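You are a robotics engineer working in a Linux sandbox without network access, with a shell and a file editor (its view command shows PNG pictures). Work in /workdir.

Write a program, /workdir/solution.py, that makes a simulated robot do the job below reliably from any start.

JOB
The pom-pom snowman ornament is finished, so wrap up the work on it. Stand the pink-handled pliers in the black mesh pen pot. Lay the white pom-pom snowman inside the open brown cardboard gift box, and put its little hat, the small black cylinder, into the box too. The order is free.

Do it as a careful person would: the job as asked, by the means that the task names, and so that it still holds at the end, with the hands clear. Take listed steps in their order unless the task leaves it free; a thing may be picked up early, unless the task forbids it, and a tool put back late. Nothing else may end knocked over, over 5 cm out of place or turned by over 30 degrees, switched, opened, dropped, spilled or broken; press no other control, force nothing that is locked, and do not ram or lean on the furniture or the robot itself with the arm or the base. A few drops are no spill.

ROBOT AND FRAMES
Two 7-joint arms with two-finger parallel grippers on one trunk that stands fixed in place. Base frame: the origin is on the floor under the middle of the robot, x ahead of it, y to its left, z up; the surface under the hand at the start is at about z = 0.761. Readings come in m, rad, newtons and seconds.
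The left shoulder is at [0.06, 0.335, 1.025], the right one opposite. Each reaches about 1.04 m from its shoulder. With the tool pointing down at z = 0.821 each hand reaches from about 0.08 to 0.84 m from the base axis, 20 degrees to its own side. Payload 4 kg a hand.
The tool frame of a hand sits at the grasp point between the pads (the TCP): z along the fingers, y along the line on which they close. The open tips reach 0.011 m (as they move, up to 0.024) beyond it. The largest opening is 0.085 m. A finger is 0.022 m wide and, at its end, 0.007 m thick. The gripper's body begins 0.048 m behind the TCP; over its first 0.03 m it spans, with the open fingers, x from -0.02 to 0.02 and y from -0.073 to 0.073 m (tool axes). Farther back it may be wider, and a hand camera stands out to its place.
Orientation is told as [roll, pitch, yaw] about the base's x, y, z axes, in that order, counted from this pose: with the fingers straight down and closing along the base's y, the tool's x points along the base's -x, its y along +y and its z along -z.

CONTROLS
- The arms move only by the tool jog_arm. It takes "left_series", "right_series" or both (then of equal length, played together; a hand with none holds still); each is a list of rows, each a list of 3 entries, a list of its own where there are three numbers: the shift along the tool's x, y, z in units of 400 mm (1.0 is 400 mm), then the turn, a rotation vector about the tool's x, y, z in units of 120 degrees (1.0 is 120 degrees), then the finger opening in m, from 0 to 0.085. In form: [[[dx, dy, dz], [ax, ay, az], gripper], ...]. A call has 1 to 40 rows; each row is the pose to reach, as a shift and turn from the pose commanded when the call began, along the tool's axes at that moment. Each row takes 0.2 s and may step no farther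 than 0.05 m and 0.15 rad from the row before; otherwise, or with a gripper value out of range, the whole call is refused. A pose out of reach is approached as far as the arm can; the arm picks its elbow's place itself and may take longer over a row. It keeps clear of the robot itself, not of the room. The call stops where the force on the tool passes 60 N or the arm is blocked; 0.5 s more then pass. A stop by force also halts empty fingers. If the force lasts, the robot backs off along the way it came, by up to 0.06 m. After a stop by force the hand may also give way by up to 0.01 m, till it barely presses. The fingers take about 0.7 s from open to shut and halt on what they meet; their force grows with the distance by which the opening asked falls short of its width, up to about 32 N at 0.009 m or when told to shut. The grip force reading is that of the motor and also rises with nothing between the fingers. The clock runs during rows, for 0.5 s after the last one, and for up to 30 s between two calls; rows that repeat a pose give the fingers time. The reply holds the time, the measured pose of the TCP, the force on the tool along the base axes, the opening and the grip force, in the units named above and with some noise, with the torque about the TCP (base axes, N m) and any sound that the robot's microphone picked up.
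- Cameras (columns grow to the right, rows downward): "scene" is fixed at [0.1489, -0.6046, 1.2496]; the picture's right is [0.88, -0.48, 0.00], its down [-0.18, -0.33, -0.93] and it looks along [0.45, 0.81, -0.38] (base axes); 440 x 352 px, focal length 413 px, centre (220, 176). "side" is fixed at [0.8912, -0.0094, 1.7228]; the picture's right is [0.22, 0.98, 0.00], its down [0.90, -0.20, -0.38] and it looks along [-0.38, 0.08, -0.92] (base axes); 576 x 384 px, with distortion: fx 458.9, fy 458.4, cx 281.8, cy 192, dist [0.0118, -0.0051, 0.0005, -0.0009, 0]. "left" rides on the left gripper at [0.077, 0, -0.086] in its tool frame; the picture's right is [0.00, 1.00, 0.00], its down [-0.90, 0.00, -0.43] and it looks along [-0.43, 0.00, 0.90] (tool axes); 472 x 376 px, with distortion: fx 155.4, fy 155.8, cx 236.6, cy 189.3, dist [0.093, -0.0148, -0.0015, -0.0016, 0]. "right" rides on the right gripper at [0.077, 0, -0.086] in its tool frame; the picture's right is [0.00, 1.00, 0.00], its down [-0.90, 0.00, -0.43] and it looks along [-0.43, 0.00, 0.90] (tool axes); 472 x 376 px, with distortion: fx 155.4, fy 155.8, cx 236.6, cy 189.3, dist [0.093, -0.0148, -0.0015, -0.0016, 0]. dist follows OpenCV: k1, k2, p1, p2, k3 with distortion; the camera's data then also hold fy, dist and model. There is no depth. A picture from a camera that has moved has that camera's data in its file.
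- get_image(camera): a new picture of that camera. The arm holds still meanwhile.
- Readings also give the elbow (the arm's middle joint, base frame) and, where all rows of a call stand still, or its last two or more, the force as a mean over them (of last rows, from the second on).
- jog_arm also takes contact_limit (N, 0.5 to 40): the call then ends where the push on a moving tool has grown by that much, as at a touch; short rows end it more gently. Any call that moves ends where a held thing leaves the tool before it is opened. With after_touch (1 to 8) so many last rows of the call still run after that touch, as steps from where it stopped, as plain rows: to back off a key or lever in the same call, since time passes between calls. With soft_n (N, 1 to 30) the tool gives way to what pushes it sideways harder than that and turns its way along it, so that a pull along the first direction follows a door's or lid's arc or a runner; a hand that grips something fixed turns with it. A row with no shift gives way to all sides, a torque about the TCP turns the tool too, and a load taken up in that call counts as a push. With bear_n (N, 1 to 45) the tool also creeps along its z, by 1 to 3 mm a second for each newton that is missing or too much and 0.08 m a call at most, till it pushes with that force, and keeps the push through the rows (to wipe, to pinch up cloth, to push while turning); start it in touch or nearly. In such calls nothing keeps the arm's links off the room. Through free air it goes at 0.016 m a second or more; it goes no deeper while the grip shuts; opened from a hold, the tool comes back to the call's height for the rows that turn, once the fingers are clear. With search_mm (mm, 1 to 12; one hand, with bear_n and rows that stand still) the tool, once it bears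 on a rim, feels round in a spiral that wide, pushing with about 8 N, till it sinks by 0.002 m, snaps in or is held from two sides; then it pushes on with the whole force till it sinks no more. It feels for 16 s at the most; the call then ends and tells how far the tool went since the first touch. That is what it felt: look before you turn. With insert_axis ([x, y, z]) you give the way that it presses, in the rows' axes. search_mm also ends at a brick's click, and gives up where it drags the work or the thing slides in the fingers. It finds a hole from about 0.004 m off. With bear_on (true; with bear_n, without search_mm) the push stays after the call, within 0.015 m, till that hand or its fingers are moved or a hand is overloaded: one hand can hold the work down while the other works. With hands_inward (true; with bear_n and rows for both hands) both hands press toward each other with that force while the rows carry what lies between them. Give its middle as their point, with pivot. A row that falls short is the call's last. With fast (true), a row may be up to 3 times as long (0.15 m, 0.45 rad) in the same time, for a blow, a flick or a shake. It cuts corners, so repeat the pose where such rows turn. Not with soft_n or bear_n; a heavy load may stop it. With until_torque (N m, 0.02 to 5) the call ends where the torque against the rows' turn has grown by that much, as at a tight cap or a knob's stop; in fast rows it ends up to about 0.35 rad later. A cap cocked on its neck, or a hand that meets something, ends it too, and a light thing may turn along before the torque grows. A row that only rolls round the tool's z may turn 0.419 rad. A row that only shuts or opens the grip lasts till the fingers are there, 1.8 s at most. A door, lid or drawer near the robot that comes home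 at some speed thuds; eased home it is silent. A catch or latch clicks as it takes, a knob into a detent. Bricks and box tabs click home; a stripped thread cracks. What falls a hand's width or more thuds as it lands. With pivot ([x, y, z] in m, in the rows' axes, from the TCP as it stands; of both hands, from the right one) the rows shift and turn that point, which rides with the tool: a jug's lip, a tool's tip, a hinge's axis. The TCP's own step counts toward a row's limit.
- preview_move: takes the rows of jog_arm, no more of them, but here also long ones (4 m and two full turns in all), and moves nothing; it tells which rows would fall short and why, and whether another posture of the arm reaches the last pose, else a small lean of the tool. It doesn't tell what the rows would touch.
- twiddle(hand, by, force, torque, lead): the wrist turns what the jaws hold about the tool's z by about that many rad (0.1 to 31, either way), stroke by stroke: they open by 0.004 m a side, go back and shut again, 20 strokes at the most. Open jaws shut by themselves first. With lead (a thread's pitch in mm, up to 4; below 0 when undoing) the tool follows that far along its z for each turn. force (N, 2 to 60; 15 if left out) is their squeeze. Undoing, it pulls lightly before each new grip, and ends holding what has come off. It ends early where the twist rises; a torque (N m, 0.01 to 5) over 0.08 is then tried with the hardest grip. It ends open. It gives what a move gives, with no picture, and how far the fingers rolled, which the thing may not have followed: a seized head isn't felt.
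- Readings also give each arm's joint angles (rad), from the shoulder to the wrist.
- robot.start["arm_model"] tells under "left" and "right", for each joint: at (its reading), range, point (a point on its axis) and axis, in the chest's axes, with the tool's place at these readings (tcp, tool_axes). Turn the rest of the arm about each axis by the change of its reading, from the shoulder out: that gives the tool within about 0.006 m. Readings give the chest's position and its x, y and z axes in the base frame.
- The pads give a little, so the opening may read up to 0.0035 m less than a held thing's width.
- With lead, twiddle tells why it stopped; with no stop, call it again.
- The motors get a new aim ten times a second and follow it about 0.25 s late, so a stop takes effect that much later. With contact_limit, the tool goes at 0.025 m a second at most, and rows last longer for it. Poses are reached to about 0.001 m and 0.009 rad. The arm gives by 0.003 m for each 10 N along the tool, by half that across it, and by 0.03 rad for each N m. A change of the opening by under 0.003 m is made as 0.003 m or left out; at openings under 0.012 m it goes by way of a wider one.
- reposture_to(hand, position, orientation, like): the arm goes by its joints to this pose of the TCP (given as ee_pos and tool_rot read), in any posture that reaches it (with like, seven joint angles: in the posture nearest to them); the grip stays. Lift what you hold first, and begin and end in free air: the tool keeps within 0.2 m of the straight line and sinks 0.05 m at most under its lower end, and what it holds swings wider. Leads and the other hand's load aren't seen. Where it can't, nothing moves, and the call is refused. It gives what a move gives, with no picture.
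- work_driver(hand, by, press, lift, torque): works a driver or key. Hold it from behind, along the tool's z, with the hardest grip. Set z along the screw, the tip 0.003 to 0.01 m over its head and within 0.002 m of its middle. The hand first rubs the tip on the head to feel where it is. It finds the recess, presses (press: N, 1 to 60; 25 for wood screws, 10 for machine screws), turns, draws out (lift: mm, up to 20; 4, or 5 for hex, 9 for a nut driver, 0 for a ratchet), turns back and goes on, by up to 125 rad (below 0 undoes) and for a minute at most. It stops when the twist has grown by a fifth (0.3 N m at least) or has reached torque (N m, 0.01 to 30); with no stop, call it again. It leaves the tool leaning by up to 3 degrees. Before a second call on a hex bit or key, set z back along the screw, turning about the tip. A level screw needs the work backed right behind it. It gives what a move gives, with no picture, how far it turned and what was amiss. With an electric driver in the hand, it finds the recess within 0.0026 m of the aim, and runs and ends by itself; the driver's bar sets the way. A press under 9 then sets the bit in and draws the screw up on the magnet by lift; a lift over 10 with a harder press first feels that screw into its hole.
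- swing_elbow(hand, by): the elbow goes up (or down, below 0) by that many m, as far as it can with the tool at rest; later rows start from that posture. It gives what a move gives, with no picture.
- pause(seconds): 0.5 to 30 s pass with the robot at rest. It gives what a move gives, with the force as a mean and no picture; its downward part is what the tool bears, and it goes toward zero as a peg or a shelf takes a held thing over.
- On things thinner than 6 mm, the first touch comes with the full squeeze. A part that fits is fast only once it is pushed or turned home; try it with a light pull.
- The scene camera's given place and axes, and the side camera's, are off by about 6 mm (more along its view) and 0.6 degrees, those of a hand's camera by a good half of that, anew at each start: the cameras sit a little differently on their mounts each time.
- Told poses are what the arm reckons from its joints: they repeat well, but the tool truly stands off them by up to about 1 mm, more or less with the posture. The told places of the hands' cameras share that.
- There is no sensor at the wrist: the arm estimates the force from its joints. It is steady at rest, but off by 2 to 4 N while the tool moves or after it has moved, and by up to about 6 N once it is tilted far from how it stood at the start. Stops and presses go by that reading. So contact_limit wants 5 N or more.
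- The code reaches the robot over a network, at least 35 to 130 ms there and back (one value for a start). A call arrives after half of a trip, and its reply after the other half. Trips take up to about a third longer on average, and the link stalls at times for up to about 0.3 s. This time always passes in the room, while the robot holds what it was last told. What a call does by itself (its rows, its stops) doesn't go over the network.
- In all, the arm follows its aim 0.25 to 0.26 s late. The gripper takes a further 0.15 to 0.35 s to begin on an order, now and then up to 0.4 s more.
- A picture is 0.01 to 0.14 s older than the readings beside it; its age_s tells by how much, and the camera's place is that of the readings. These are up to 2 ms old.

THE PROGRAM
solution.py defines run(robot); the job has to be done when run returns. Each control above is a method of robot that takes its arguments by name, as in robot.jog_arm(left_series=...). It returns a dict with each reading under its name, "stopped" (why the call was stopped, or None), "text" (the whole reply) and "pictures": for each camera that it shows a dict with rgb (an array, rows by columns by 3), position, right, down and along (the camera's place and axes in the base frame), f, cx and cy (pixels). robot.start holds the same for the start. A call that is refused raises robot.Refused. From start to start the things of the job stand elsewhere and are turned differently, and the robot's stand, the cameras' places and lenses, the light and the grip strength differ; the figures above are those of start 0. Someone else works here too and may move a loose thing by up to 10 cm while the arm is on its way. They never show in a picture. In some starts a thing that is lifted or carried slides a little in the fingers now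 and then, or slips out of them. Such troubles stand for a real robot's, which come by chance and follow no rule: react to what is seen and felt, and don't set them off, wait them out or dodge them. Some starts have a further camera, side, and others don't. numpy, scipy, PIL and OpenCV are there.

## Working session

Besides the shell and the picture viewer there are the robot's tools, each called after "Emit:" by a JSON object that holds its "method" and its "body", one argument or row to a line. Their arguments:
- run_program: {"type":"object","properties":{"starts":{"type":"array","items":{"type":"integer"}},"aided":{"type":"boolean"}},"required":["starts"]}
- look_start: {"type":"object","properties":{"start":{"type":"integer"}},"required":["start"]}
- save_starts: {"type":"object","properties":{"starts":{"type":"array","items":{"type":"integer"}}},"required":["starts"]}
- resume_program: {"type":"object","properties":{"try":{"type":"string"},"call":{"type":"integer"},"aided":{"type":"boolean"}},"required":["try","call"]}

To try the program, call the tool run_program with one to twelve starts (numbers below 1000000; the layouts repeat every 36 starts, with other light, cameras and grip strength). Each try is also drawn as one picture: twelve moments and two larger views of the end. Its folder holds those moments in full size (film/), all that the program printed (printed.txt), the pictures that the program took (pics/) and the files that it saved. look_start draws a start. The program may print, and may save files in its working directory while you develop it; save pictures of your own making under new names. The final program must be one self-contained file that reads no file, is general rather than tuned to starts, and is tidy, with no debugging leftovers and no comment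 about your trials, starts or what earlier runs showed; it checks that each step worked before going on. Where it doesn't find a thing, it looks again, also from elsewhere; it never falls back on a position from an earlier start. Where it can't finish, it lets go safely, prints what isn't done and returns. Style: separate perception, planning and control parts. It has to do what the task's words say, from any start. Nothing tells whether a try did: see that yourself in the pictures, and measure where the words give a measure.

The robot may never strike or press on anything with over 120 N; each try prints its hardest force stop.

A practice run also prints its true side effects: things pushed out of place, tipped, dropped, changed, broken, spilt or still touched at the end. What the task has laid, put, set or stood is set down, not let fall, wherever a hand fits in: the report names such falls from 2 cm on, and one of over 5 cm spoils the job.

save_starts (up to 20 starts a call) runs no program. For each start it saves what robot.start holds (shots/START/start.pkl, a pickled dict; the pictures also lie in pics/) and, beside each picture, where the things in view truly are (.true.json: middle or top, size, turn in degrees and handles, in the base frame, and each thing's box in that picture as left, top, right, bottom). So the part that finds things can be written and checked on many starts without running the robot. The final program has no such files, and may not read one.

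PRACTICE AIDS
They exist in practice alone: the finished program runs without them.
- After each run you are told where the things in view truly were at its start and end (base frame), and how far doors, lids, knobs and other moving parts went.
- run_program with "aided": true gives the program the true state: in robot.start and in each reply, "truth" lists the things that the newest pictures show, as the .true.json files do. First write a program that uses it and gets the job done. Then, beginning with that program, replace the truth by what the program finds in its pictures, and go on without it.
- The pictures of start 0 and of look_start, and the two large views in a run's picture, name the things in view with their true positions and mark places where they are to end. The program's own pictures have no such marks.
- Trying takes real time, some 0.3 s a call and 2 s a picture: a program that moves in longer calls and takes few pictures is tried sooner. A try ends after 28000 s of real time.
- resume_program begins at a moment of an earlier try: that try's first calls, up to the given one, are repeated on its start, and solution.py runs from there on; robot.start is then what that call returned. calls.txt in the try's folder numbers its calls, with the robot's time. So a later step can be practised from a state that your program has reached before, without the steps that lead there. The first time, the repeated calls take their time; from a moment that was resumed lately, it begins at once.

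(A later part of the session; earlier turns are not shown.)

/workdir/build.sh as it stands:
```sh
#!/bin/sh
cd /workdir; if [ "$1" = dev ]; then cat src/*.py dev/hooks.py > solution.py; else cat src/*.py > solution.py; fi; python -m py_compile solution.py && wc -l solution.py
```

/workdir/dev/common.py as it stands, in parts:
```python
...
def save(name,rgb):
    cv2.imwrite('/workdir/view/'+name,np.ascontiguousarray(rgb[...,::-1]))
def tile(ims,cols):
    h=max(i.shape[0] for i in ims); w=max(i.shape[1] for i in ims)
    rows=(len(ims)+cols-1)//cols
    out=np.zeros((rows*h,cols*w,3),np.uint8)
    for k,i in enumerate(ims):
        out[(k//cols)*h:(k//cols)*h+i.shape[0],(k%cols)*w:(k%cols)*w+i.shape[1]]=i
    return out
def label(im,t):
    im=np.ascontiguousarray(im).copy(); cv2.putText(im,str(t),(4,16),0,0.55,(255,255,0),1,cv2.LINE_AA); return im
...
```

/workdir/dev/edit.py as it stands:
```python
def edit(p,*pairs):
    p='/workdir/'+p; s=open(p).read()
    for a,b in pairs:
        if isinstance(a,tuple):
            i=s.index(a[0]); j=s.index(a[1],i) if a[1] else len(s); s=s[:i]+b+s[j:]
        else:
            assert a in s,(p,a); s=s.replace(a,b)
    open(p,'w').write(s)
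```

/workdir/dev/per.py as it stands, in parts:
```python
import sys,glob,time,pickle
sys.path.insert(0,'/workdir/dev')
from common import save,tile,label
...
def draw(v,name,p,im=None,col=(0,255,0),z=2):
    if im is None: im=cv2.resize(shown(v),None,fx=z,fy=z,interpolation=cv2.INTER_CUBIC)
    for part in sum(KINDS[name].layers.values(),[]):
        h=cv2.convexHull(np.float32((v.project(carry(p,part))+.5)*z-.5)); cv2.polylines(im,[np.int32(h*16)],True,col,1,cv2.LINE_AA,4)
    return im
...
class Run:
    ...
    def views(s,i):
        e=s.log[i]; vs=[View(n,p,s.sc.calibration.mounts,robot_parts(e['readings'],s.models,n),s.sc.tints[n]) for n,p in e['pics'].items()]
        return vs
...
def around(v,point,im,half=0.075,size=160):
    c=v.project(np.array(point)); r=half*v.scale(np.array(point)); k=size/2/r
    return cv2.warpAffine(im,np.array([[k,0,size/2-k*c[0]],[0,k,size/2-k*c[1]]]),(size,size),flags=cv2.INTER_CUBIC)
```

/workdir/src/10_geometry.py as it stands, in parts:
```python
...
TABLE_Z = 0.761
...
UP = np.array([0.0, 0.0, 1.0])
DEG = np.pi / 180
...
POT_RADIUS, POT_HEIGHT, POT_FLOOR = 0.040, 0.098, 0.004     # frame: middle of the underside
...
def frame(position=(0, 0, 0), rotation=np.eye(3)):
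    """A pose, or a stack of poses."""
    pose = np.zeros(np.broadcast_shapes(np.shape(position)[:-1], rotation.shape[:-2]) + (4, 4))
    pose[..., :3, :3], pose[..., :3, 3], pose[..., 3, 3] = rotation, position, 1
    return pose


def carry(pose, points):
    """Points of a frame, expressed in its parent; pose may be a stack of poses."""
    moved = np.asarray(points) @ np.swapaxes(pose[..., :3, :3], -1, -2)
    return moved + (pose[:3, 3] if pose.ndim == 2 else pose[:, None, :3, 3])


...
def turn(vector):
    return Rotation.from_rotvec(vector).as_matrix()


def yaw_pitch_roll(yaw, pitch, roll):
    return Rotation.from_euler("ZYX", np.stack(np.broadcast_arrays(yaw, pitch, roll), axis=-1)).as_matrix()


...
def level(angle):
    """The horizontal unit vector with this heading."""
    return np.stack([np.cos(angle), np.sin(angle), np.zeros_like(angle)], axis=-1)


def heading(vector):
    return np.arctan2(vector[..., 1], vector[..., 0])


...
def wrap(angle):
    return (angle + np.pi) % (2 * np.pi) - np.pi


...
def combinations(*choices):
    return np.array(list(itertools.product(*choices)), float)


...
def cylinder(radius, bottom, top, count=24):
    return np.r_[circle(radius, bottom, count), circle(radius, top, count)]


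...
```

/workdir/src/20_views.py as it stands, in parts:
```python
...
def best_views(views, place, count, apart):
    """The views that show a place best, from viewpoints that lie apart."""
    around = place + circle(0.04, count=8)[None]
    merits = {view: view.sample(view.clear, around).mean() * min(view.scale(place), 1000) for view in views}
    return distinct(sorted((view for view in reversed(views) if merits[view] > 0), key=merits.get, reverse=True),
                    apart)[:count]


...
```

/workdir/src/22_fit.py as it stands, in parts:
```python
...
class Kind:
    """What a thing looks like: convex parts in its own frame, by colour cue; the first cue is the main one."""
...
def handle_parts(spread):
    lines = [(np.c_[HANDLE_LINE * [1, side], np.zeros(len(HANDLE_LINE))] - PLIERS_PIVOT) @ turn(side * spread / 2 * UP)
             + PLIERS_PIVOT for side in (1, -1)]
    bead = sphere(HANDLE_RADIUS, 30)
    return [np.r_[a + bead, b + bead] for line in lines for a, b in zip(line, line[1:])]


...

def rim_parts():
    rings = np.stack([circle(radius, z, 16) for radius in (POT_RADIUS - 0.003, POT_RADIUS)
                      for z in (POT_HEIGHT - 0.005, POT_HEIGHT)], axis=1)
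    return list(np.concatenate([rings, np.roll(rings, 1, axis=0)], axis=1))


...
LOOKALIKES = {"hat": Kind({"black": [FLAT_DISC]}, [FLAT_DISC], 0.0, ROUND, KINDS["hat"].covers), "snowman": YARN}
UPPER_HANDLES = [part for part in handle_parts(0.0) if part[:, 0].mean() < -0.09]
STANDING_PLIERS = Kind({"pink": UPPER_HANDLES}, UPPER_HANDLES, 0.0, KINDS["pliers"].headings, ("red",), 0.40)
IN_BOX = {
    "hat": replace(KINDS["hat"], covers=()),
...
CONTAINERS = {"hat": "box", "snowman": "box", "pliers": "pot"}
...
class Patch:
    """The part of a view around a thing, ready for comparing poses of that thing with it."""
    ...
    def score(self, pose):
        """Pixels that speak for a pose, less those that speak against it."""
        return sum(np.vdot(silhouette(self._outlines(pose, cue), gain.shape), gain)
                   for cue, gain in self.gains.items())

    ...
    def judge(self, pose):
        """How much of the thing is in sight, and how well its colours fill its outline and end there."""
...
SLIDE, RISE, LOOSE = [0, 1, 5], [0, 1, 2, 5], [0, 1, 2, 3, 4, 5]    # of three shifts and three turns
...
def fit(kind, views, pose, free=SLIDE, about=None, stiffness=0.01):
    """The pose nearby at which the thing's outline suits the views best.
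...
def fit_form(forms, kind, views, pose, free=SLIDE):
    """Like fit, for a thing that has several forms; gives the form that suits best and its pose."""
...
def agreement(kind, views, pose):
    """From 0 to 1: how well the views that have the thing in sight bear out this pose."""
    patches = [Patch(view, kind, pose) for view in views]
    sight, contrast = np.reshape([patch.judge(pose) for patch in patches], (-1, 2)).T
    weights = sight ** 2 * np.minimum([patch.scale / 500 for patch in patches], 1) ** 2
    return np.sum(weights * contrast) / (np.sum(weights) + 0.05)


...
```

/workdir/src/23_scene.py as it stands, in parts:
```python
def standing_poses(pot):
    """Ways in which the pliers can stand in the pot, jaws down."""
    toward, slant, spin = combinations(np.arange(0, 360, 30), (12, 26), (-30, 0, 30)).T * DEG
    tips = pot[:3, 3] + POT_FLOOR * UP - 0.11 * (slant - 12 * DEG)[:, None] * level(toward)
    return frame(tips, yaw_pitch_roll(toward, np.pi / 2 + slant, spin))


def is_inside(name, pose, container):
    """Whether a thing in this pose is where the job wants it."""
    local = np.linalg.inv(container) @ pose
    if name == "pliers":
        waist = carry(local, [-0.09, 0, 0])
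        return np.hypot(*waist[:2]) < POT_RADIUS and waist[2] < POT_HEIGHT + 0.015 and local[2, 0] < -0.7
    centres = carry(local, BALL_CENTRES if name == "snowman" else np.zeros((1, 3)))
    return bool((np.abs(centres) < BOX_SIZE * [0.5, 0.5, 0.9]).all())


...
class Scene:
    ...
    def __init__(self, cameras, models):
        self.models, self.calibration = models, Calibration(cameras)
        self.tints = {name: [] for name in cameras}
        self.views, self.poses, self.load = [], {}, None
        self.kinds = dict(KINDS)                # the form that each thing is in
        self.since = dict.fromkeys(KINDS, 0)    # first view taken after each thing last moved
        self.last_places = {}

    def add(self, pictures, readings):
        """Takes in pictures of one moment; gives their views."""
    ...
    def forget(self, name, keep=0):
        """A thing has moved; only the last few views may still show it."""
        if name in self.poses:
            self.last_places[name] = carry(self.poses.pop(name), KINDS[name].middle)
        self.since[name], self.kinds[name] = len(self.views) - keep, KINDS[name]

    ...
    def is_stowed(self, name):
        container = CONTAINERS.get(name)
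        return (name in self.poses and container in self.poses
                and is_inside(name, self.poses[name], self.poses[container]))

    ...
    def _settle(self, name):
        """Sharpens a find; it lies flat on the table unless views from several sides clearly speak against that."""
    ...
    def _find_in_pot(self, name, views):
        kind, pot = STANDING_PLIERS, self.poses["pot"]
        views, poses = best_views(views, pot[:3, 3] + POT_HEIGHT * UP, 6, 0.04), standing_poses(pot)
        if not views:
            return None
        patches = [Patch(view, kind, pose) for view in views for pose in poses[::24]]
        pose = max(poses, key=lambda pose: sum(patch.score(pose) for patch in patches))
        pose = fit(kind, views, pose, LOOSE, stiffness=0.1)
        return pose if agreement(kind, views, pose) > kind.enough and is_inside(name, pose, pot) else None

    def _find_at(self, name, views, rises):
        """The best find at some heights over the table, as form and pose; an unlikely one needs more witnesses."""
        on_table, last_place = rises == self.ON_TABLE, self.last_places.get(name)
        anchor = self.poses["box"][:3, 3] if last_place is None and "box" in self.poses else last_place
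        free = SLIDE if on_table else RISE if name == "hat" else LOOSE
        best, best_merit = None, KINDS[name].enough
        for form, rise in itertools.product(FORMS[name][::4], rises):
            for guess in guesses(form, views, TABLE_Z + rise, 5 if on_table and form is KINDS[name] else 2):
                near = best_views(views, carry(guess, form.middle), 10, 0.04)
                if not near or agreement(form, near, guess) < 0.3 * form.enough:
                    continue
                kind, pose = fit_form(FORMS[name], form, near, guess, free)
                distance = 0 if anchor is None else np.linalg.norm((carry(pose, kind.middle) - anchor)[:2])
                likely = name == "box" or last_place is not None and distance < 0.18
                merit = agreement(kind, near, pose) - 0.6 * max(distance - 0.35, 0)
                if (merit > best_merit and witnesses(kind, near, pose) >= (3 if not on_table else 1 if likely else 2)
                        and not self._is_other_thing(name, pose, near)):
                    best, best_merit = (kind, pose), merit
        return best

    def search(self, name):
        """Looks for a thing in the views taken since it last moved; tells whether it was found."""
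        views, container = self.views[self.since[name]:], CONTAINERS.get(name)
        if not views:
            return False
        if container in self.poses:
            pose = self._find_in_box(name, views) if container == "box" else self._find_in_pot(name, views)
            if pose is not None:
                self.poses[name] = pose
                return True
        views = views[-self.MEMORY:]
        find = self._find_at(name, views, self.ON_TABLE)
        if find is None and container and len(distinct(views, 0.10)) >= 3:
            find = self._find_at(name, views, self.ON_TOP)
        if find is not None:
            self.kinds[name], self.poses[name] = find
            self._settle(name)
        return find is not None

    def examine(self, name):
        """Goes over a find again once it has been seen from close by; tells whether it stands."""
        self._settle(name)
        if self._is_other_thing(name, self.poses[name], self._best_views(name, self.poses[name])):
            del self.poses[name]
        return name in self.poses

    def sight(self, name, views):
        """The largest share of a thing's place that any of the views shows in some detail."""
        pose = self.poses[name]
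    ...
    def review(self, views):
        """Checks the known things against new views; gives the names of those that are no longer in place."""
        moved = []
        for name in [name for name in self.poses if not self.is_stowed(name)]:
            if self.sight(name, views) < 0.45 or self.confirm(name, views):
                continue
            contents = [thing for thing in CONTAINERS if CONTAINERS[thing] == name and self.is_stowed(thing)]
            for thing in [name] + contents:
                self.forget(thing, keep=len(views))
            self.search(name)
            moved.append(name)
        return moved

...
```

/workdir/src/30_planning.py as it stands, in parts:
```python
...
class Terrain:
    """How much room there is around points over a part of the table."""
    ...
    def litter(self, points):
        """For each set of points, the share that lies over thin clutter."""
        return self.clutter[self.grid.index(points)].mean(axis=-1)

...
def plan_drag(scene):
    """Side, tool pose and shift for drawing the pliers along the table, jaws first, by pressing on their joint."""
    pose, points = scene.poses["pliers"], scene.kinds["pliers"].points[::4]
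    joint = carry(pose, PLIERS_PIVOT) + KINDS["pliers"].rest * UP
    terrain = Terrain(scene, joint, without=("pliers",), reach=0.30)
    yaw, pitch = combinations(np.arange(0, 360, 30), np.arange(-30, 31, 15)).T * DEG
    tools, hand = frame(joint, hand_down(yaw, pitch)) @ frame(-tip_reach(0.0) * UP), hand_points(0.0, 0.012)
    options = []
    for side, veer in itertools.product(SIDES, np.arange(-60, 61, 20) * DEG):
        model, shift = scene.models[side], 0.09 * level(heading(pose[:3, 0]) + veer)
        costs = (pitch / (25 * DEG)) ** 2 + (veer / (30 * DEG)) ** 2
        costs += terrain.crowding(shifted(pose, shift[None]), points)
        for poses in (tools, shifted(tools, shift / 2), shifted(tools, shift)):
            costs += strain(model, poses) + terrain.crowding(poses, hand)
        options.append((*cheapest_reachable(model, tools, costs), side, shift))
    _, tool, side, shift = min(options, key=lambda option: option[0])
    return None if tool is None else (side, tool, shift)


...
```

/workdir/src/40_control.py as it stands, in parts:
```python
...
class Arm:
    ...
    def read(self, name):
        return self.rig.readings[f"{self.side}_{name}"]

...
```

View /workdir/runs/022_start131/film.png

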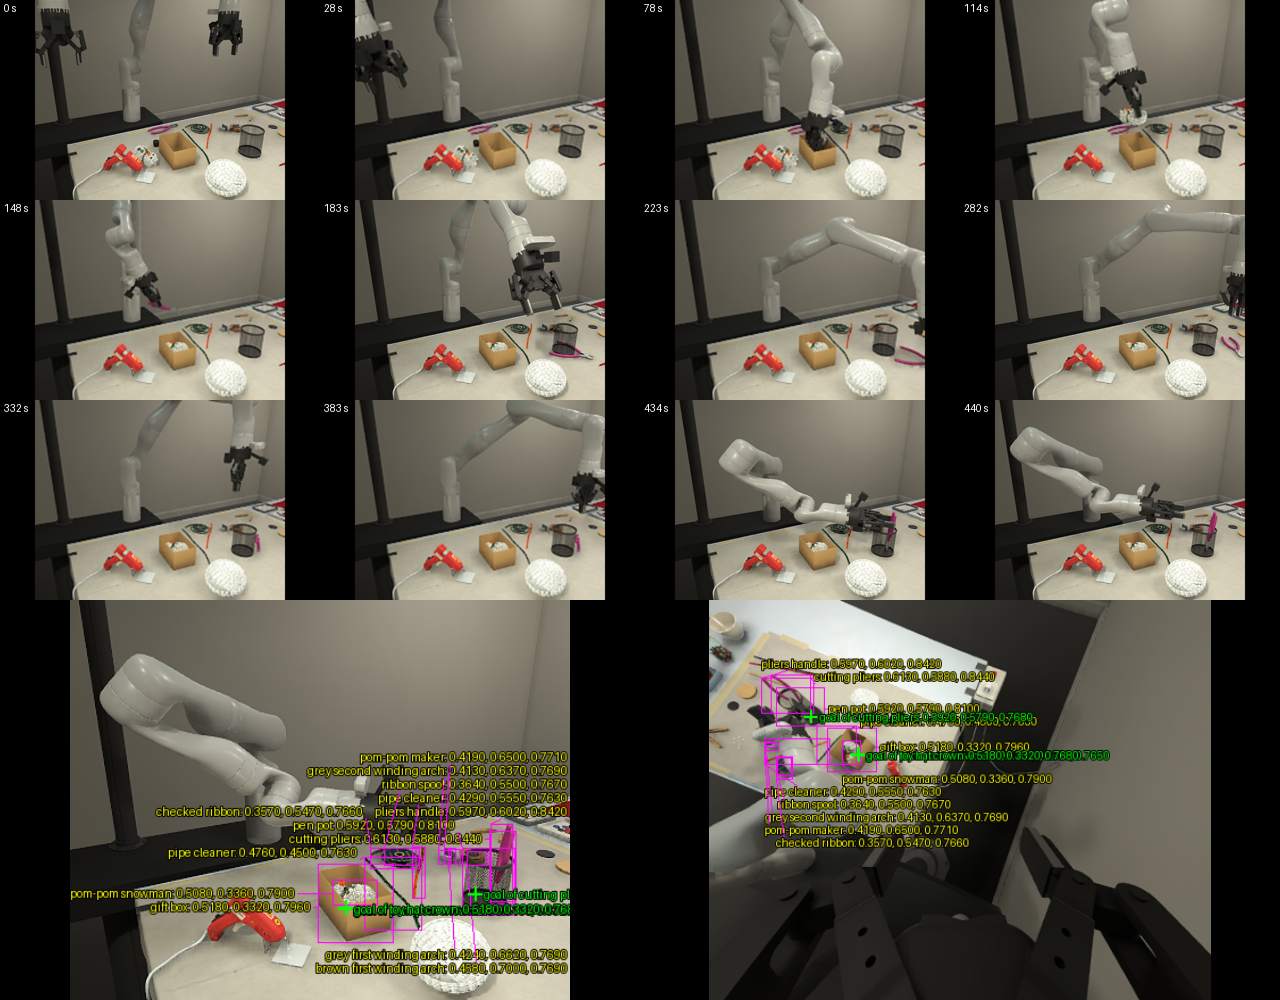

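```bash
cd /workdir && cat > /tmp/e.py <<'E'
import sys; sys.path.insert(0,'/workdir/dev')
from edit import edit
edit('src/23_scene.py',
('''        self.last_places = {}
''','''        self.last_places = {}
        self.cargo = {}                         # of a container that has moved: its old pose and what was in it
'''),
('''            self._settle(name)
        return find is not None
''','''            self._settle(name)
            if name in self.cargo:
                self._bring_along(name, *self.cargo.pop(name))
        return find is not None

    def _bring_along(self, container, before, contents):
        """A container was found upright in a new place, so what was in it has gone with it."""
        now = self.poses[container]
        swing = wrap(2 * (heading(now[:3, 0]) - heading(before[:3, 0]))) / 2
        motion = frame(now[:3, 3], turn(swing * UP)) @ frame(-before[:3, 3])
        self.poses.update({name: motion @ pose for name, pose in contents.items()})
'''),
(('''            contents = [thing for thing in CONTAINERS''','''            self.search(name)
            moved.append'''),
'''            contents = {thing: self.poses[thing] for thing, container in CONTAINERS.items()
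                        if container == name and self.is_stowed(thing)}
            self.cargo[name] = self.poses[name], contents
            for thing in [name, *contents]:
                self.forget(thing, keep=len(views))
'''))
E
python /tmp/e.py; tail -22 runs/021_start153/calls.log | sed -E 's/q \[[^]]*\] //; s/, /,/g' | cut -c1-150; cat > /tmp/v.py <<'E'
import sys; sys.path.insert(0,'/workdir/dev')
exec(open('/workdir/dev/per.py').read())
R=Run('021_start153',8)
sc=R.sc; pot=R.pose(42,'pot'); sc.poses['pot']=pot
ims=[]; views=[]
for i in (42,43,44,45):
    views+=R.views(i)
    kind=STANDING_PLIERS
    vs, poses = best_views(views, pot[:3, 3] + POT_HEIGHT * UP, 6, 0.04), standing_poses(pot)
    patches = [Patch(view, kind, pose) for view in vs for pose in poses[::24]]
    pose = max(poses, key=lambda pose: sum(patch.score(pose) for patch in patches))
    p2 = fit(kind, vs, pose, LOOSE, stiffness=0.1)
    local=np.linalg.inv(pot)@p2
    print(i,'%.2f'%agreement(kind,vs,p2),is_inside('pliers',p2,pot),carry(local,[-.09,0,0])*1e3,local[2,0],local[:3,3]*1e3)
    for v in (vs*5)[:5]: ims.append(label(around(v,pot[:3,3]+[0,0,.09],draw(v,'pliers',p2,z=1),half=0.11,size=240),v.name+' %.2f %.2f'%Patch(v,kind,p2).judge(p2)))
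save('a.png',tile(ims,5))
E
python /tmp/v.py
```

```text
   look 38 ['left','scene','side'] load pliers seen True merit 0.77 slid 0 d[0,0,0] [0,0,0]
172 place l 1  [862,13,978] [0,77,159] F [2,-1,-2] w 0.0541 34.5  
   look 39 ['left'] load pliers seen True merit 0.76 slid 0 d[0,0,0] [0,0,0]
173 place l 1  [863,14,976] [0,77,160] F [1,-3,-3] w 0.0541 35.2  
175 place l 2 G [863,14,941] [0,77,160] F [2,-1,-2] w 0.0541 35.1  
   look 40 ['left','scene','side'] load pliers seen True merit 0.76 slid 0 d[0,0,0] [0,0,0]
179 place l 4 G [862,13,878] [2,77,162] F [0,-1,0] w 0.0536 34.5  
   look 41 ['left','scene','side'] load pliers seen True merit 0.75 slid 0 d[0,0,0] [0,0,0]
181 place/let_go l 1  [863,12,879] [1,78,161] F [0,0,-1] w 0.0729 0.5  
183 place l 7  [772,46,902] [1,78,161] F [1,-1,-2] w 0.0729 0.1  
   look 42 ['left','scene','side'] 
      search pliers 3 views NOT FOUND true [863,6,844]
197 locate l 8  [788,42,999] [0,30,158] F [0,-1,1] w 0.0729 0.0  
   look 43 ['left','scene','side'] 
      search pliers 6 views NOT FOUND true [863,6,844]
214 locate l 14  [922,160,1000] [-40,0,68] F [0,-1,-2] w 0.0729 0.1  
   look 44 ['left','scene','side'] 
      search pliers 9 views NOT FOUND true [863,6,844]
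233 locate l 25  [814,-117,999] [39,8,-122] F [0,-2,0] w 0.0729 0.1  
234 locate l 2  [804,-136,1001] [40,0,-112] F [1,-2,-1] w 0.0729 0.0  
   look 45 ['left','scene','side'] 
      search pliers 12 views ([844,15,842],'tilt',85,'agree 0.41','stowed') true [863,6,844]
42 0.68 True [-3.1  3.4 92.2] -0.9908885105728608 [-9.4 -6.9  3.1]
43 0.67 True [-2.2  3.  92.8] -0.9896014754960714 [-5.5 -9.6  3.8]
44 0.39 True [-23.2  -7.3  93.7] -0.9966531976302176 [-18.  -12.5   4. ]
45 0.41 True [-21.6   2.7  93.6] -0.996041459023756 [-27.5  -2.8   4. ]
```

View /workdir/view/a.png

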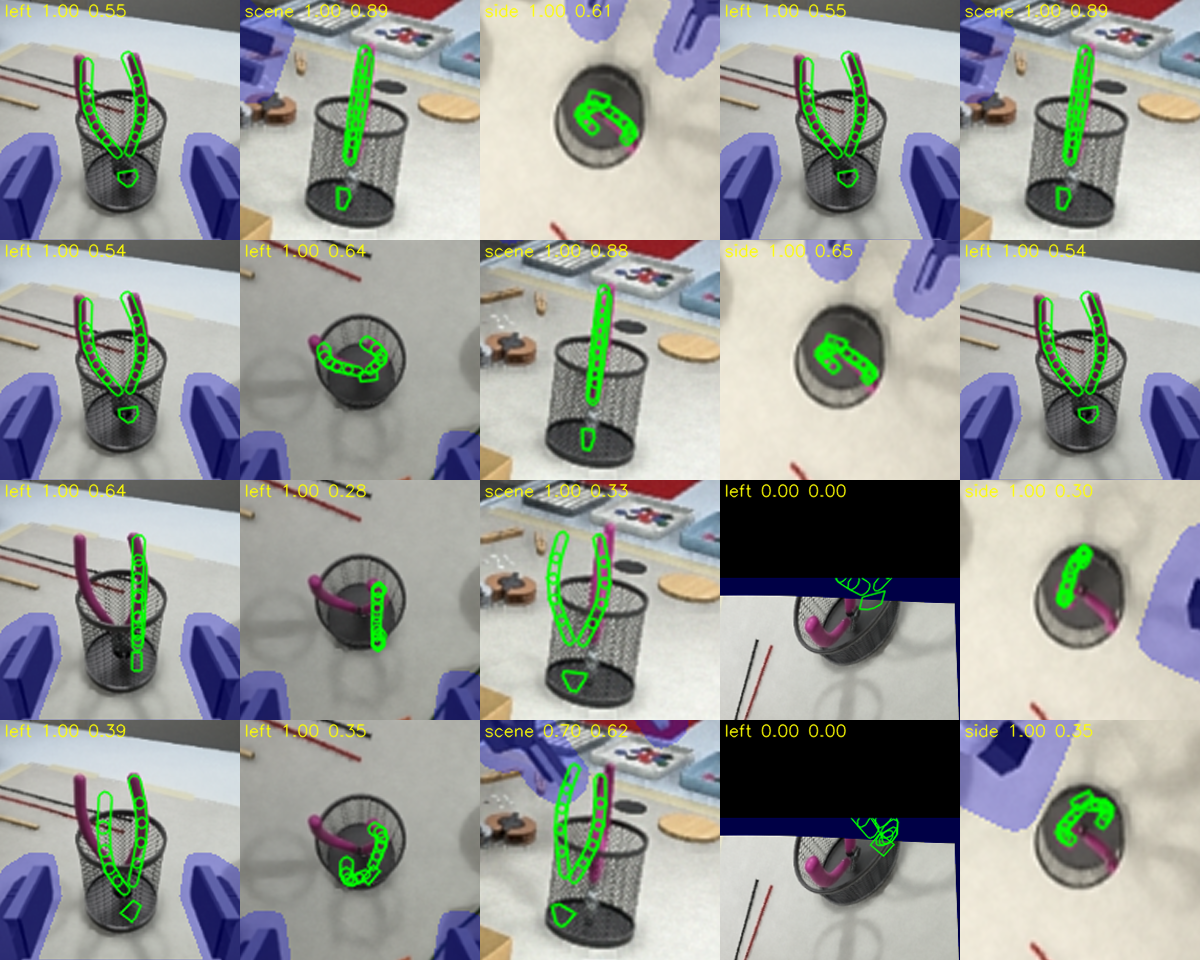

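```bash
cd /workdir && cat > /tmp/e.py <<'E'
import sys; sys.path.insert(0,'/workdir/dev')
from edit import edit
edit('src/22_fit.py',
('''def rim_parts():''','''def standing_pliers_kind(spread):
    """The ends of the handles, which show over the rim of the pot."""
    ends = [part for part in handle_parts(spread) if part[:, 0].mean() < -0.09]
    return Kind({"pink": ends}, ends, 0.0, np.arange(0, 360, 30) * DEG, ("red",), 0.40, spread=spread)


def rim_parts():'''),
(('UPPER_HANDLES = ','IN_BOX = '),'''IN_POT = [standing_pliers_kind(spread) for spread in np.arange(0, 17, 4) * DEG]
'''))
edit('src/23_scene.py',
(('''    toward, slant, spin = combinations''','''def is_inside'''),
'''    toward, spin, foot = combinations(IN_POT[0].headings, np.arange(-60, 91, 30) * DEG, (0.008, -0.010, -0.028)).T
    at_rim = 0.027 - 0.017 * np.abs(np.sin(spin))
    slant = np.arctan2(at_rim - foot, POT_HEIGHT - POT_FLOOR)
    tips = pot[:3, 3] + POT_FLOOR * UP + foot[:, None] * level(toward)
    return frame(tips, yaw_pitch_roll(toward, np.pi / 2 + slant, spin))


'''),
(('''        kind, pot = STANDING_PLIERS''','''    def _find_at'''),
'''        pot = self.poses["pot"]
        views = best_views(views, pot[:3, 3] + POT_HEIGHT * UP, 6, 0.04)
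        if not views:
            return None
        over_pot = replace(IN_POT[0], solid=[cylinder(POT_RADIUS, POT_HEIGHT, 0.15)])
        patches = [Patch(view, over_pot, pot) for view in views]
        poses = sorted(standing_poses(pot), key=lambda pose: -sum(patch.score(pose) for patch in patches))
        for guess in poses[:3]:
            kind, pose = fit_form(IN_POT, IN_POT[0], views, guess, LOOSE)
            if agreement(kind, views, pose) > kind.enough and is_inside(name, pose, pot):
                return pose
        return None

'''))
edit('dev/hooks.py',('STANDING_PLIERS','IN_POT[0]'))
E
python /tmp/e.py; cat > dev/pottest.py <<'E'
import sys; sys.path.insert(0,'/workdir/dev')
exec(open('/workdir/dev/per.py').read())
for d in sorted(sum([glob.glob('/workdir/runs/%s*/log.pkl'%p) for p in sys.argv[1:]],[])):
    R=Run(d.split('/')[-2],5); sc=R.sc
    idx=[i for i,e in enumerate(R.log) if e['tag']=='place' and not e['load'] and R.log[i-1]['load'] and R.log[i-1]['load']['name']=='pliers']
    for i in idx:
        pot=sc.poses['pot']=R.pose(i,'pot'); out=[]
        for drop in (0,1):
            views=[v for v in R.views(i) if not(drop and v.name=='side')]
            t=time.time(); p=sc._find_in_pot('pliers',views); t=time.time()-t
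            out.append('NONE' if p is None else '%.2f z%3.0f r%3.0f %.1fs'%(max(agreement(k,views,p) for k in IN_POT),1e3*(p[2,3]-pot[2,3]),1e3*np.hypot(*(carry(p,[-.09,0,0])-pot[:3,3])[:2]),t))
        neg=sc._find_in_pot('pliers',R.views(4))
        print(R.name,i,out,'FALSE' if neg is not None else '',flush=True)
E
(python dev/pottest.py 021 018 > /tmp/a.txt &  python dev/pottest.py 020 019 > /tmp/b.txt; wait); cat /tmp/a.txt /tmp/b.txt
```

```text
018_start108 37 ['0.84 z  4 r 20 0.1s', '0.86 z  5 r 20 0.1s'] 
018_start110 41 ['0.67 z  0 r 21 0.2s', '0.71 z  2 r 20 0.1s'] 
018_start112 37 ['0.83 z  2 r 22 0.1s', '0.85 z  2 r 22 0.1s'] 
018_start113 37 ['0.86 z -1 r 23 0.1s', '0.89 z -1 r 23 0.1s'] 
018_start114 42 ['0.83 z  2 r 22 0.1s', '0.83 z  3 r 22 0.1s'] 
018_start121 40 ['0.81 z  1 r 21 0.2s', '0.81 z  4 r 21 0.1s'] 
018_start122 37 ['0.84 z  1 r 21 0.1s', '0.86 z  1 r 21 0.1s'] 
018_start126 37 ['0.81 z 13 r 15 0.1s', '0.84 z 15 r 16 0.1s'] 
018_start143 35 ['0.84 z 10 r 20 0.1s', '0.84 z 15 r 24 0.1s'] 
021_start131 43 ['0.77 z  1 r 15 0.1s', '0.77 z  1 r 15 0.1s'] 
021_start153 42 ['0.86 z  3 r  4 0.2s', '0.87 z  2 r  4 0.1s'] 
021_start165 36 ['0.83 z  3 r 20 0.1s', '0.84 z  3 r 21 0.1s'] 
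021_start168 37 ['0.81 z  2 r 18 0.1s', '0.83 z  2 r 18 0.1s'] 
021_start169 42 ['0.82 z  5 r  9 0.1s', '0.86 z 10 r 13 0.1s'] 
021_start170 37 ['0.80 z  2 r 15 0.1s', '0.80 z  2 r 16 0.1s'] 
021_start171 40 ['0.83 z  2 r 22 0.1s', '0.83 z  3 r 22 0.1s'] 
021_start172 37 ['0.82 z  6 r 11 0.1s', '0.82 z  6 r 12 0.1s'] 
021_start173 37 ['0.85 z  0 r 21 0.1s', '0.86 z  1 r 22 0.1s'] 
021_start174 37 ['0.81 z  4 r 21 0.1s', '0.78 z 10 r 12 0.0s'] 
021_start175 37 ['0.84 z  3 r 21 0.1s', '0.85 z  3 r 21 0.1s'] 
021_start177 52 ['0.73 z  9 r 17 0.1s', '0.70 z 11 r 18 0.1s'] 
019_start109 37 ['0.83 z  5 r 19 0.1s', '0.84 z  6 r 19 0.1s'] 
019_start111 43 ['0.85 z  2 r 12 0.1s', '0.83 z  2 r 12 0.1s'] 
019_start142 58 ['0.85 z  4 r 21 0.1s', '0.85 z  4 r 19 0.1s'] 
020_start115 37 ['0.77 z  4 r 19 0.1s', '0.77 z  5 r 16 0.1s'] 
020_start116 42 ['0.86 z  7 r 19 0.1s', '0.88 z  8 r 17 0.1s'] 
020_start118 37 ['0.82 z  1 r 25 0.2s', '0.82 z  1 r 25 0.1s'] 
020_start119 37 ['0.77 z  1 r 21 0.1s', '0.75 z  2 r 20 0.1s'] 
020_start120 37 ['0.84 z  2 r 13 0.1s', '0.86 z  3 r 13 0.1s'] 
020_start123 42 ['0.82 z  1 r 13 0.1s', '0.84 z  1 r 14 0.1s'] 
020_start124 35 ['0.83 z  5 r 20 0.1s', '0.84 z  5 r 20 0.1s'] 
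020_start125 37 ['0.79 z  4 r 23 0.1s', '0.67 z  1 r 26 0.1s'] 
020_start127 37 ['0.80 z  1 r 22 0.1s', '0.81 z  1 r 22 0.1s'] 
020_start128 37 ['0.72 z  2 r 25 0.1s', '0.74 z  2 r 25 0.1s'] 
020_start130 40 ['0.81 z  1 r 12 0.1s', '0.81 z  1 r 12 0.1s'] 
020_start131 37 ['NONE', 'NONE'] 
```

```bash
cd /workdir && cat > /tmp/e.py <<'E'
import sys; sys.path.insert(0,'/workdir/dev')
from edit import edit
edit('src/30_planning.py',
('''    terrain = Terrain(scene, joint, without=("pliers",), reach=0.30)
''','''    if joint[2] > TABLE_Z + 0.035:
        return None
    terrain = Terrain(scene, joint, without=("pliers",), reach=0.30)
'''),
('''        costs = (pitch / (25 * DEG)) ** 2 + (veer / (30 * DEG)) ** 2
''','''        costs = (pitch / (25 * DEG)) ** 2 + (veer / (30 * DEG)) ** 2
        costs += 40 * terrain.litter(joint + np.linspace(0, 1.3, 40)[:, None] * shift)
'''))
E
python /tmp/e.py; ./build.sh dev
```

```text
1973 solution.py
```

Emit:
{"method": "run_program", "body": {
  "starts": [177,176,180,181,182,183,184,185,186,187,188,189],
  "aided": true
}}

```text
start 177: the program ran to its end; ended at 193 s after 119 calls; force stops 0; side effects: none; picture: runs/023_start177/film.png
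truly, at the start (base frame, m): cutting pliers middle [0.852, -0.051, 0.769], turned 42.0 degrees; pen pot middle [0.993, -0.129, 0.81], turned -11.0 degrees; pom-pom snowman middle [0.606, -0.221, 0.784]; gift box top [0.728, -0.177, 0.765], turned -45.0 degrees; toy hat crown middle [0.509, -0.218, 0.772], turned 179.0 degrees; gift box middle [0.728, -0.177, 0.796], turned -45.0 degrees; glue gun middle [0.564, -0.293, 0.81], turned 3.0 degrees; drip tile middle [0.643, -0.301, 0.763], turned -87.0 degrees
truly, at the end (base frame, m): cutting pliers middle [1.009, -0.138, 0.841], turned -169.0 degrees; pen pot middle [0.993, -0.128, 0.81], turned -11.0 degrees; pom-pom snowman middle [0.729, -0.182, 0.789]; gift box top [0.728, -0.177, 0.765], turned -45.0 degrees; toy hat crown middle [0.755, -0.171, 0.776], turned -137.0 degrees; gift box middle [0.728, -0.177, 0.796], turned -45.0 degrees; pliers handle middle [1.004, -0.114, 0.839], turned to 3.6 degrees (shut 0.0, open 38.0); yarn end middle [0.857, -0.223, 0.776]; yarn ball middle [0.878, -0.283, 0.806], turned -115.0 degrees; pipe cleaner middle [0.761, -0.053, 0.763]; pipe cleaner middle [0.802, 0.054, 0.763]; drip tile middle [0.643, -0.301, 0.763], turned -87.0 degrees; grey second winding arch middle [0.849, 0.123, 0.769], turned to 0.0 degrees (shut 0.0, open 120.0); pom-pom maker middle [0.862, 0.128, 0.771], turned -60.0 degrees; ribbon spool middle [0.753, 0.096, 0.767], turned -69.0 degrees; grey first winding arch middle [0.874, 0.133, 0.769], turned to -0.0 degrees (shut 0.0, open 120.0)
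truly, parts that move: grey second winding arch turns from 0 (shut) to 120 (open) degrees: 0 at the start, 0 to 0 on the way, 0 at the end; grey first winding arch turns from 0 (shut) to 120 (open) degrees: -0 at the start, -0 to -0 on the way, -0 at the end; pliers handle turns from 0 (shut) to 38 (open) degrees: 0 at the start, 0 to 3.6 on the way, 3.6 at the end; heat switch slides from 0 (shut) to 5 (open) mm: -0 at the start, -0 to -0 on the way, -0 at the end; wire stand turns from 0 (shut) to 100 (open) degrees: -0 at the start, -0 to -0 on the way, -0 at the end; glue gun trigger turns from 0 (shut) to 16 (open) degrees: -0 at the start, -0 to -0 on the way, -0 at the end; brown first winding arch turns from 0 (shut) to 120 (open) degrees: 0 at the start, 0 to 0 on the way, 0 at the end
Setback with the pliers: the cameras show the pot out of place.
Done: the hat into the box.
Done: the snowman into the box.
Done: the pliers into the pot.
t 192 looks 40 cpu 64 mem 224

start 176: the program ran to its end; ended at 191 s after 125 calls; force stops 0; side effects: none; picture: runs/023_start176/film.png
truly, at the start (base frame, m): cutting pliers middle [0.579, 0.056, 0.766], turned -35.0 degrees; pen pot middle [0.908, -0.15, 0.81], turned -33.0 degrees; pom-pom snowman middle [0.536, -0.221, 0.784]; gift box top [0.658, -0.177, 0.765], turned -45.0 degrees; toy hat crown middle [0.324, -0.213, 0.772], turned -103.0 degrees; gift box middle [0.658, -0.177, 0.796], turned -45.0 degrees; glue gun middle [0.494, -0.293, 0.81], turned 3.0 degrees; glue gun trigger middle [0.479, -0.294, 0.791], turned to -0.0 degrees (shut 0.0, open 16.0); pliers handle middle [0.567, 0.037, 0.766], turned to 0.0 degrees (shut 0.0, open 38.0); drip tile middle [0.572,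 -0.301, 0.763], turned -87.0 degrees; checked ribbon middle [0.674, 0.099, 0.766], its own corners [[0.687, 0.124, 0.763], [0.615, 0.085, 0.761], [0.616, 0.085, 0.77], [0.687, 0.124, 0.772]], 36% lying open; ribbon spool middle [0.682, 0.096, 0.767], turned -69.0 degrees; pipe cleaner middle [0.691, -0.053, 0.763]; pipe cleaner middle [0.731, 0.054, 0.763]
truly, at the end (base frame, m): cutting pliers middle [0.929, -0.155, 0.843], turned -157.0 degrees; pen pot middle [0.908, -0.15, 0.81], turned -33.0 degrees; pom-pom snowman middle [0.668, -0.173, 0.789]; gift box top [0.658, -0.177, 0.765], turned -45.0 degrees; gift box middle [0.658, -0.177, 0.796], turned -45.0 degrees; pliers handle middle [0.923, -0.134, 0.841], turned to 0.0 degrees (shut 0.0, open 38.0); yarn end middle [0.786, -0.223, 0.776]; yarn ball middle [0.808, -0.283, 0.806], turned -115.0 degrees; pipe cleaner middle [0.691, -0.053, 0.763]; pipe cleaner middle [0.731, 0.054, 0.763]; drip tile middle [0.572, -0.301, 0.763], turned -87.0 degrees; grey second winding arch middle [0.778, 0.123, 0.769], turned to 0.0 degrees (shut 0.0, open 120.0); ribbon spool middle [0.682, 0.096, 0.767], turned -69.0 degrees; pom-pom maker middle [0.791, 0.128, 0.771], turned -60.0 degrees; checked ribbon middle [0.674, 0.099, 0.766], its own corners [[0.687, 0.124, 0.763], [0.615, 0.085, 0.761], [0.616, 0.085, 0.77], [0.687, 0.124, 0.772]], 36% lying open; grey first winding arch middle [0.803, 0.133, 0.769], turned to -0.0 degrees (shut 0.0, open 120.0)
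truly, parts that move: glue gun trigger turns from 0 (shut) to 16 (open) degrees: -0 at the start, -0 to -0 on the way, -0 at the end; pliers handle turns from 0 (shut) to 38 (open) degrees: 0 at the start, 0 to 0 on the way, 0 at the end; grey second winding arch turns from 0 (shut) to 120 (open) degrees: 0 at the start, 0 to 0 on the way, 0 at the end; grey first winding arch turns from 0 (shut) to 120 (open) degrees: -0 at the start, -0 to -0 on the way, -0 at the end; brown second winding arch turns from 0 (shut) to 120 (open) degrees: -0 at the start, -0 to -0 on the way, -0 at the end; wire stand turns from 0 (shut) to 100 (open) degrees: -0 at the start, -0 to -0 on the way, -0 at the end; heat switch slides from 0 (shut) to 5 (open) mm: -0 at the start, -0 to -0 on the way, -0 at the end; brown first winding arch turns from 0 (shut) to 120 (open) degrees: 0 at the start, 0 to 0 on the way, 0 at the end
Setback with the hat: the cameras show the hat out of place.
Done: the hat into the box.
Done: the snowman into the box.
Done: the pliers into the pot.
t 190 looks 43 cpu 68 mem 238

start 180: the program ran to its end; ended at 172 s after 113 calls; force stops 0; side effects: none; picture: runs/023_start180/film.png
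truly, at the start (base frame, m): cutting pliers middle [0.525, 0.028, 0.766], turned -154.0 degrees; pen pot middle [0.819, 0.206, 0.81], turned 174.0 degrees; pom-pom snowman middle [0.635, -0.128, 0.784]; gift box top [0.69, -0.01, 0.765], turned 0.0 degrees; toy hat crown middle [0.489, -0.158, 0.772], turned -150.0 degrees; gift box middle [0.69, -0.01, 0.796], turned 0.0 degrees; glue gun middle [0.656, -0.208, 0.81], turned 48.0 degrees; glue gun trigger middle [0.646, -0.219, 0.791], turned to -0.0 degrees (shut 0.0, open 16.0); pliers handle middle [0.515, 0.046, 0.766], turned to -0.0 degrees (shut 0.0, open 38.0); checked ribbon middle [0.507, 0.197, 0.766], its own corners [[0.498, 0.223, 0.763], [0.475, 0.145, 0.761], [0.476, 0.145, 0.77], [0.498, 0.223, 0.772]], 36% lying open; ribbon spool middle [0.514, 0.2, 0.767], turned -24.0 degrees; wire stand middle [0.68, -0.182, 0.767], turned to -0.0 degrees (shut 0.0, open 100.0); grey second winding arch middle [0.563, 0.287, 0.769], turned to 0.0 degrees (shut 0.0, open 120.0); pom-pom maker middle [0.569, 0.3, 0.771], turned -15.0 degrees; pipe cleaner middle [0.579, 0.205, 0.763]; grey first winding arch middle [0.574, 0.312, 0.769], turned to -0.0 degrees (shut 0.0, open 120.0)
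truly, at the end (base frame, m): cutting pliers middle [0.835, 0.193, 0.843], turned 174.0 degrees; pen pot middle [0.819, 0.206, 0.81], turned 174.0 degrees; pom-pom snowman middle [0.677, -0.012, 0.79]; gift box top [0.69, -0.01, 0.765], turned 0.0 degrees; toy hat crown middle [0.703, 0.017, 0.776], turned 112.0 degrees; gift box middle [0.69, -0.01, 0.796], turned 0.0 degrees; pliers handle middle [0.838, 0.214, 0.841], turned to 0.0 degrees (shut 0.0, open 38.0); pipe cleaner middle [0.579, 0.205, 0.763]; pipe cleaner middle [0.626, 0.1, 0.763]; pom-pom maker middle [0.569, 0.3, 0.771], turned -15.0 degrees; grey second winding arch middle [0.563, 0.287, 0.769], turned to 0.0 degrees (shut 0.0, open 120.0); brown first winding arch middle [0.608, 0.35, 0.769], turned to 0.0 degrees (shut 0.0, open 120.0); grey first winding arch middle [0.574, 0.312, 0.769], turned to -0.0 degrees (shut 0.0, open 120.0); pom-pom maker middle [0.592, 0.347, 0.771], turned -70.0 degrees; brown second winding arch middle [0.576, 0.343, 0.769], turned to -0.0 degrees (shut 0.0, open 120.0); yarn end middle [0.813, 0.048, 0.776]
truly, parts that move: glue gun trigger turns from 0 (shut) to 16 (open) degrees: -0 at the start, -0 to -0 on the way, -0 at the end; pliers handle turns from 0 (shut) to 38 (open) degrees: -0 at the start, -0 to -0 on the way, 0 at the end; wire stand turns from 0 (shut) to 100 (open) degrees: -0 at the start, -0 to -0 on the way, -0 at the end; grey second winding arch turns from 0 (shut) to 120 (open) degrees: 0 at the start, 0 to 0 on the way, 0 at the end; grey first winding arch turns from 0 (shut) to 120 (open) degrees: -0 at the start, -0 to -0 on the way, -0 at the end; brown second winding arch turns from 0 (shut) to 120 (open) degrees: -0 at the start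, -0 to -0 on the way, -0 at the end; brown first winding arch turns from 0 (shut) to 120 (open) degrees: 0 at the start, 0 to 0 on the way, 0 at the end; heat switch slides from 0 (shut) to 5 (open) mm: -0 at the start, -0 to -0 on the way, -0 at the end
Done: the hat into the box.
Done: the snowman into the box.
Done: the pliers into the pot.
t 172 looks 38 cpu 62 mem 222

start 181: the program ran to its end; ended at 200 s after 136 calls; force stops 0; side effects: none; picture: runs/023_start181/film.png
truly, at the start (base frame, m): cutting pliers middle [0.709, 0.069, 0.772], turned 104.0 degrees; pen pot middle [0.827, 0.229, 0.81], turned -123.0 degrees; pom-pom snowman middle [0.685, -0.178, 0.784]; gift box top [0.747, -0.073, 0.765], turned 179.0 degrees; toy hat crown middle [0.587, -0.232, 0.772], turned 117.0 degrees; gift box middle [0.747, -0.073, 0.796], turned 179.0 degrees; checked ribbon middle [0.557, 0.147, 0.766], its own corners [[0.548, 0.173, 0.763], [0.525, 0.095, 0.761], [0.526, 0.095, 0.77], [0.548, 0.173, 0.772]], 36% lying open; ribbon spool middle [0.564, 0.15, 0.767], turned -24.0 degrees
truly, at the end (base frame, m): cutting pliers middle [0.837, 0.212, 0.843], turned 129.0 degrees; pen pot middle [0.827, 0.229, 0.81], turned -123.0 degrees; pom-pom snowman middle [0.74, -0.074, 0.789]; gift box top [0.747, -0.073, 0.765], turned 179.0 degrees; toy hat crown middle [0.771, -0.047, 0.776], turned -15.0 degrees; gift box middle [0.747, -0.073, 0.796], turned 179.0 degrees; pliers handle middle [0.844, 0.233, 0.842], turned to 0.8 degrees (shut 0.0, open 38.0); brown first winding arch middle [0.658, 0.3, 0.769], turned to 0.0 degrees (shut 0.0, open 120.0); pom-pom maker middle [0.642, 0.297, 0.771], turned -70.0 degrees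; grey first winding arch middle [0.624, 0.262, 0.769], turned to -0.0 degrees (shut 0.0, open 120.0); pom-pom maker middle [0.619, 0.25, 0.771], turned -15.0 degrees; brown second winding arch middle [0.626, 0.293, 0.769], turned to -0.0 degrees (shut 0.0, open 120.0); grey second winding arch middle [0.613, 0.237, 0.769], turned to 0.0 degrees (shut 0.0, open 120.0); pipe cleaner middle [0.629, 0.155, 0.763]; pipe cleaner middle [0.677, 0.06, 0.763]; ribbon spool middle [0.564, 0.15, 0.767], turned -24.0 degrees
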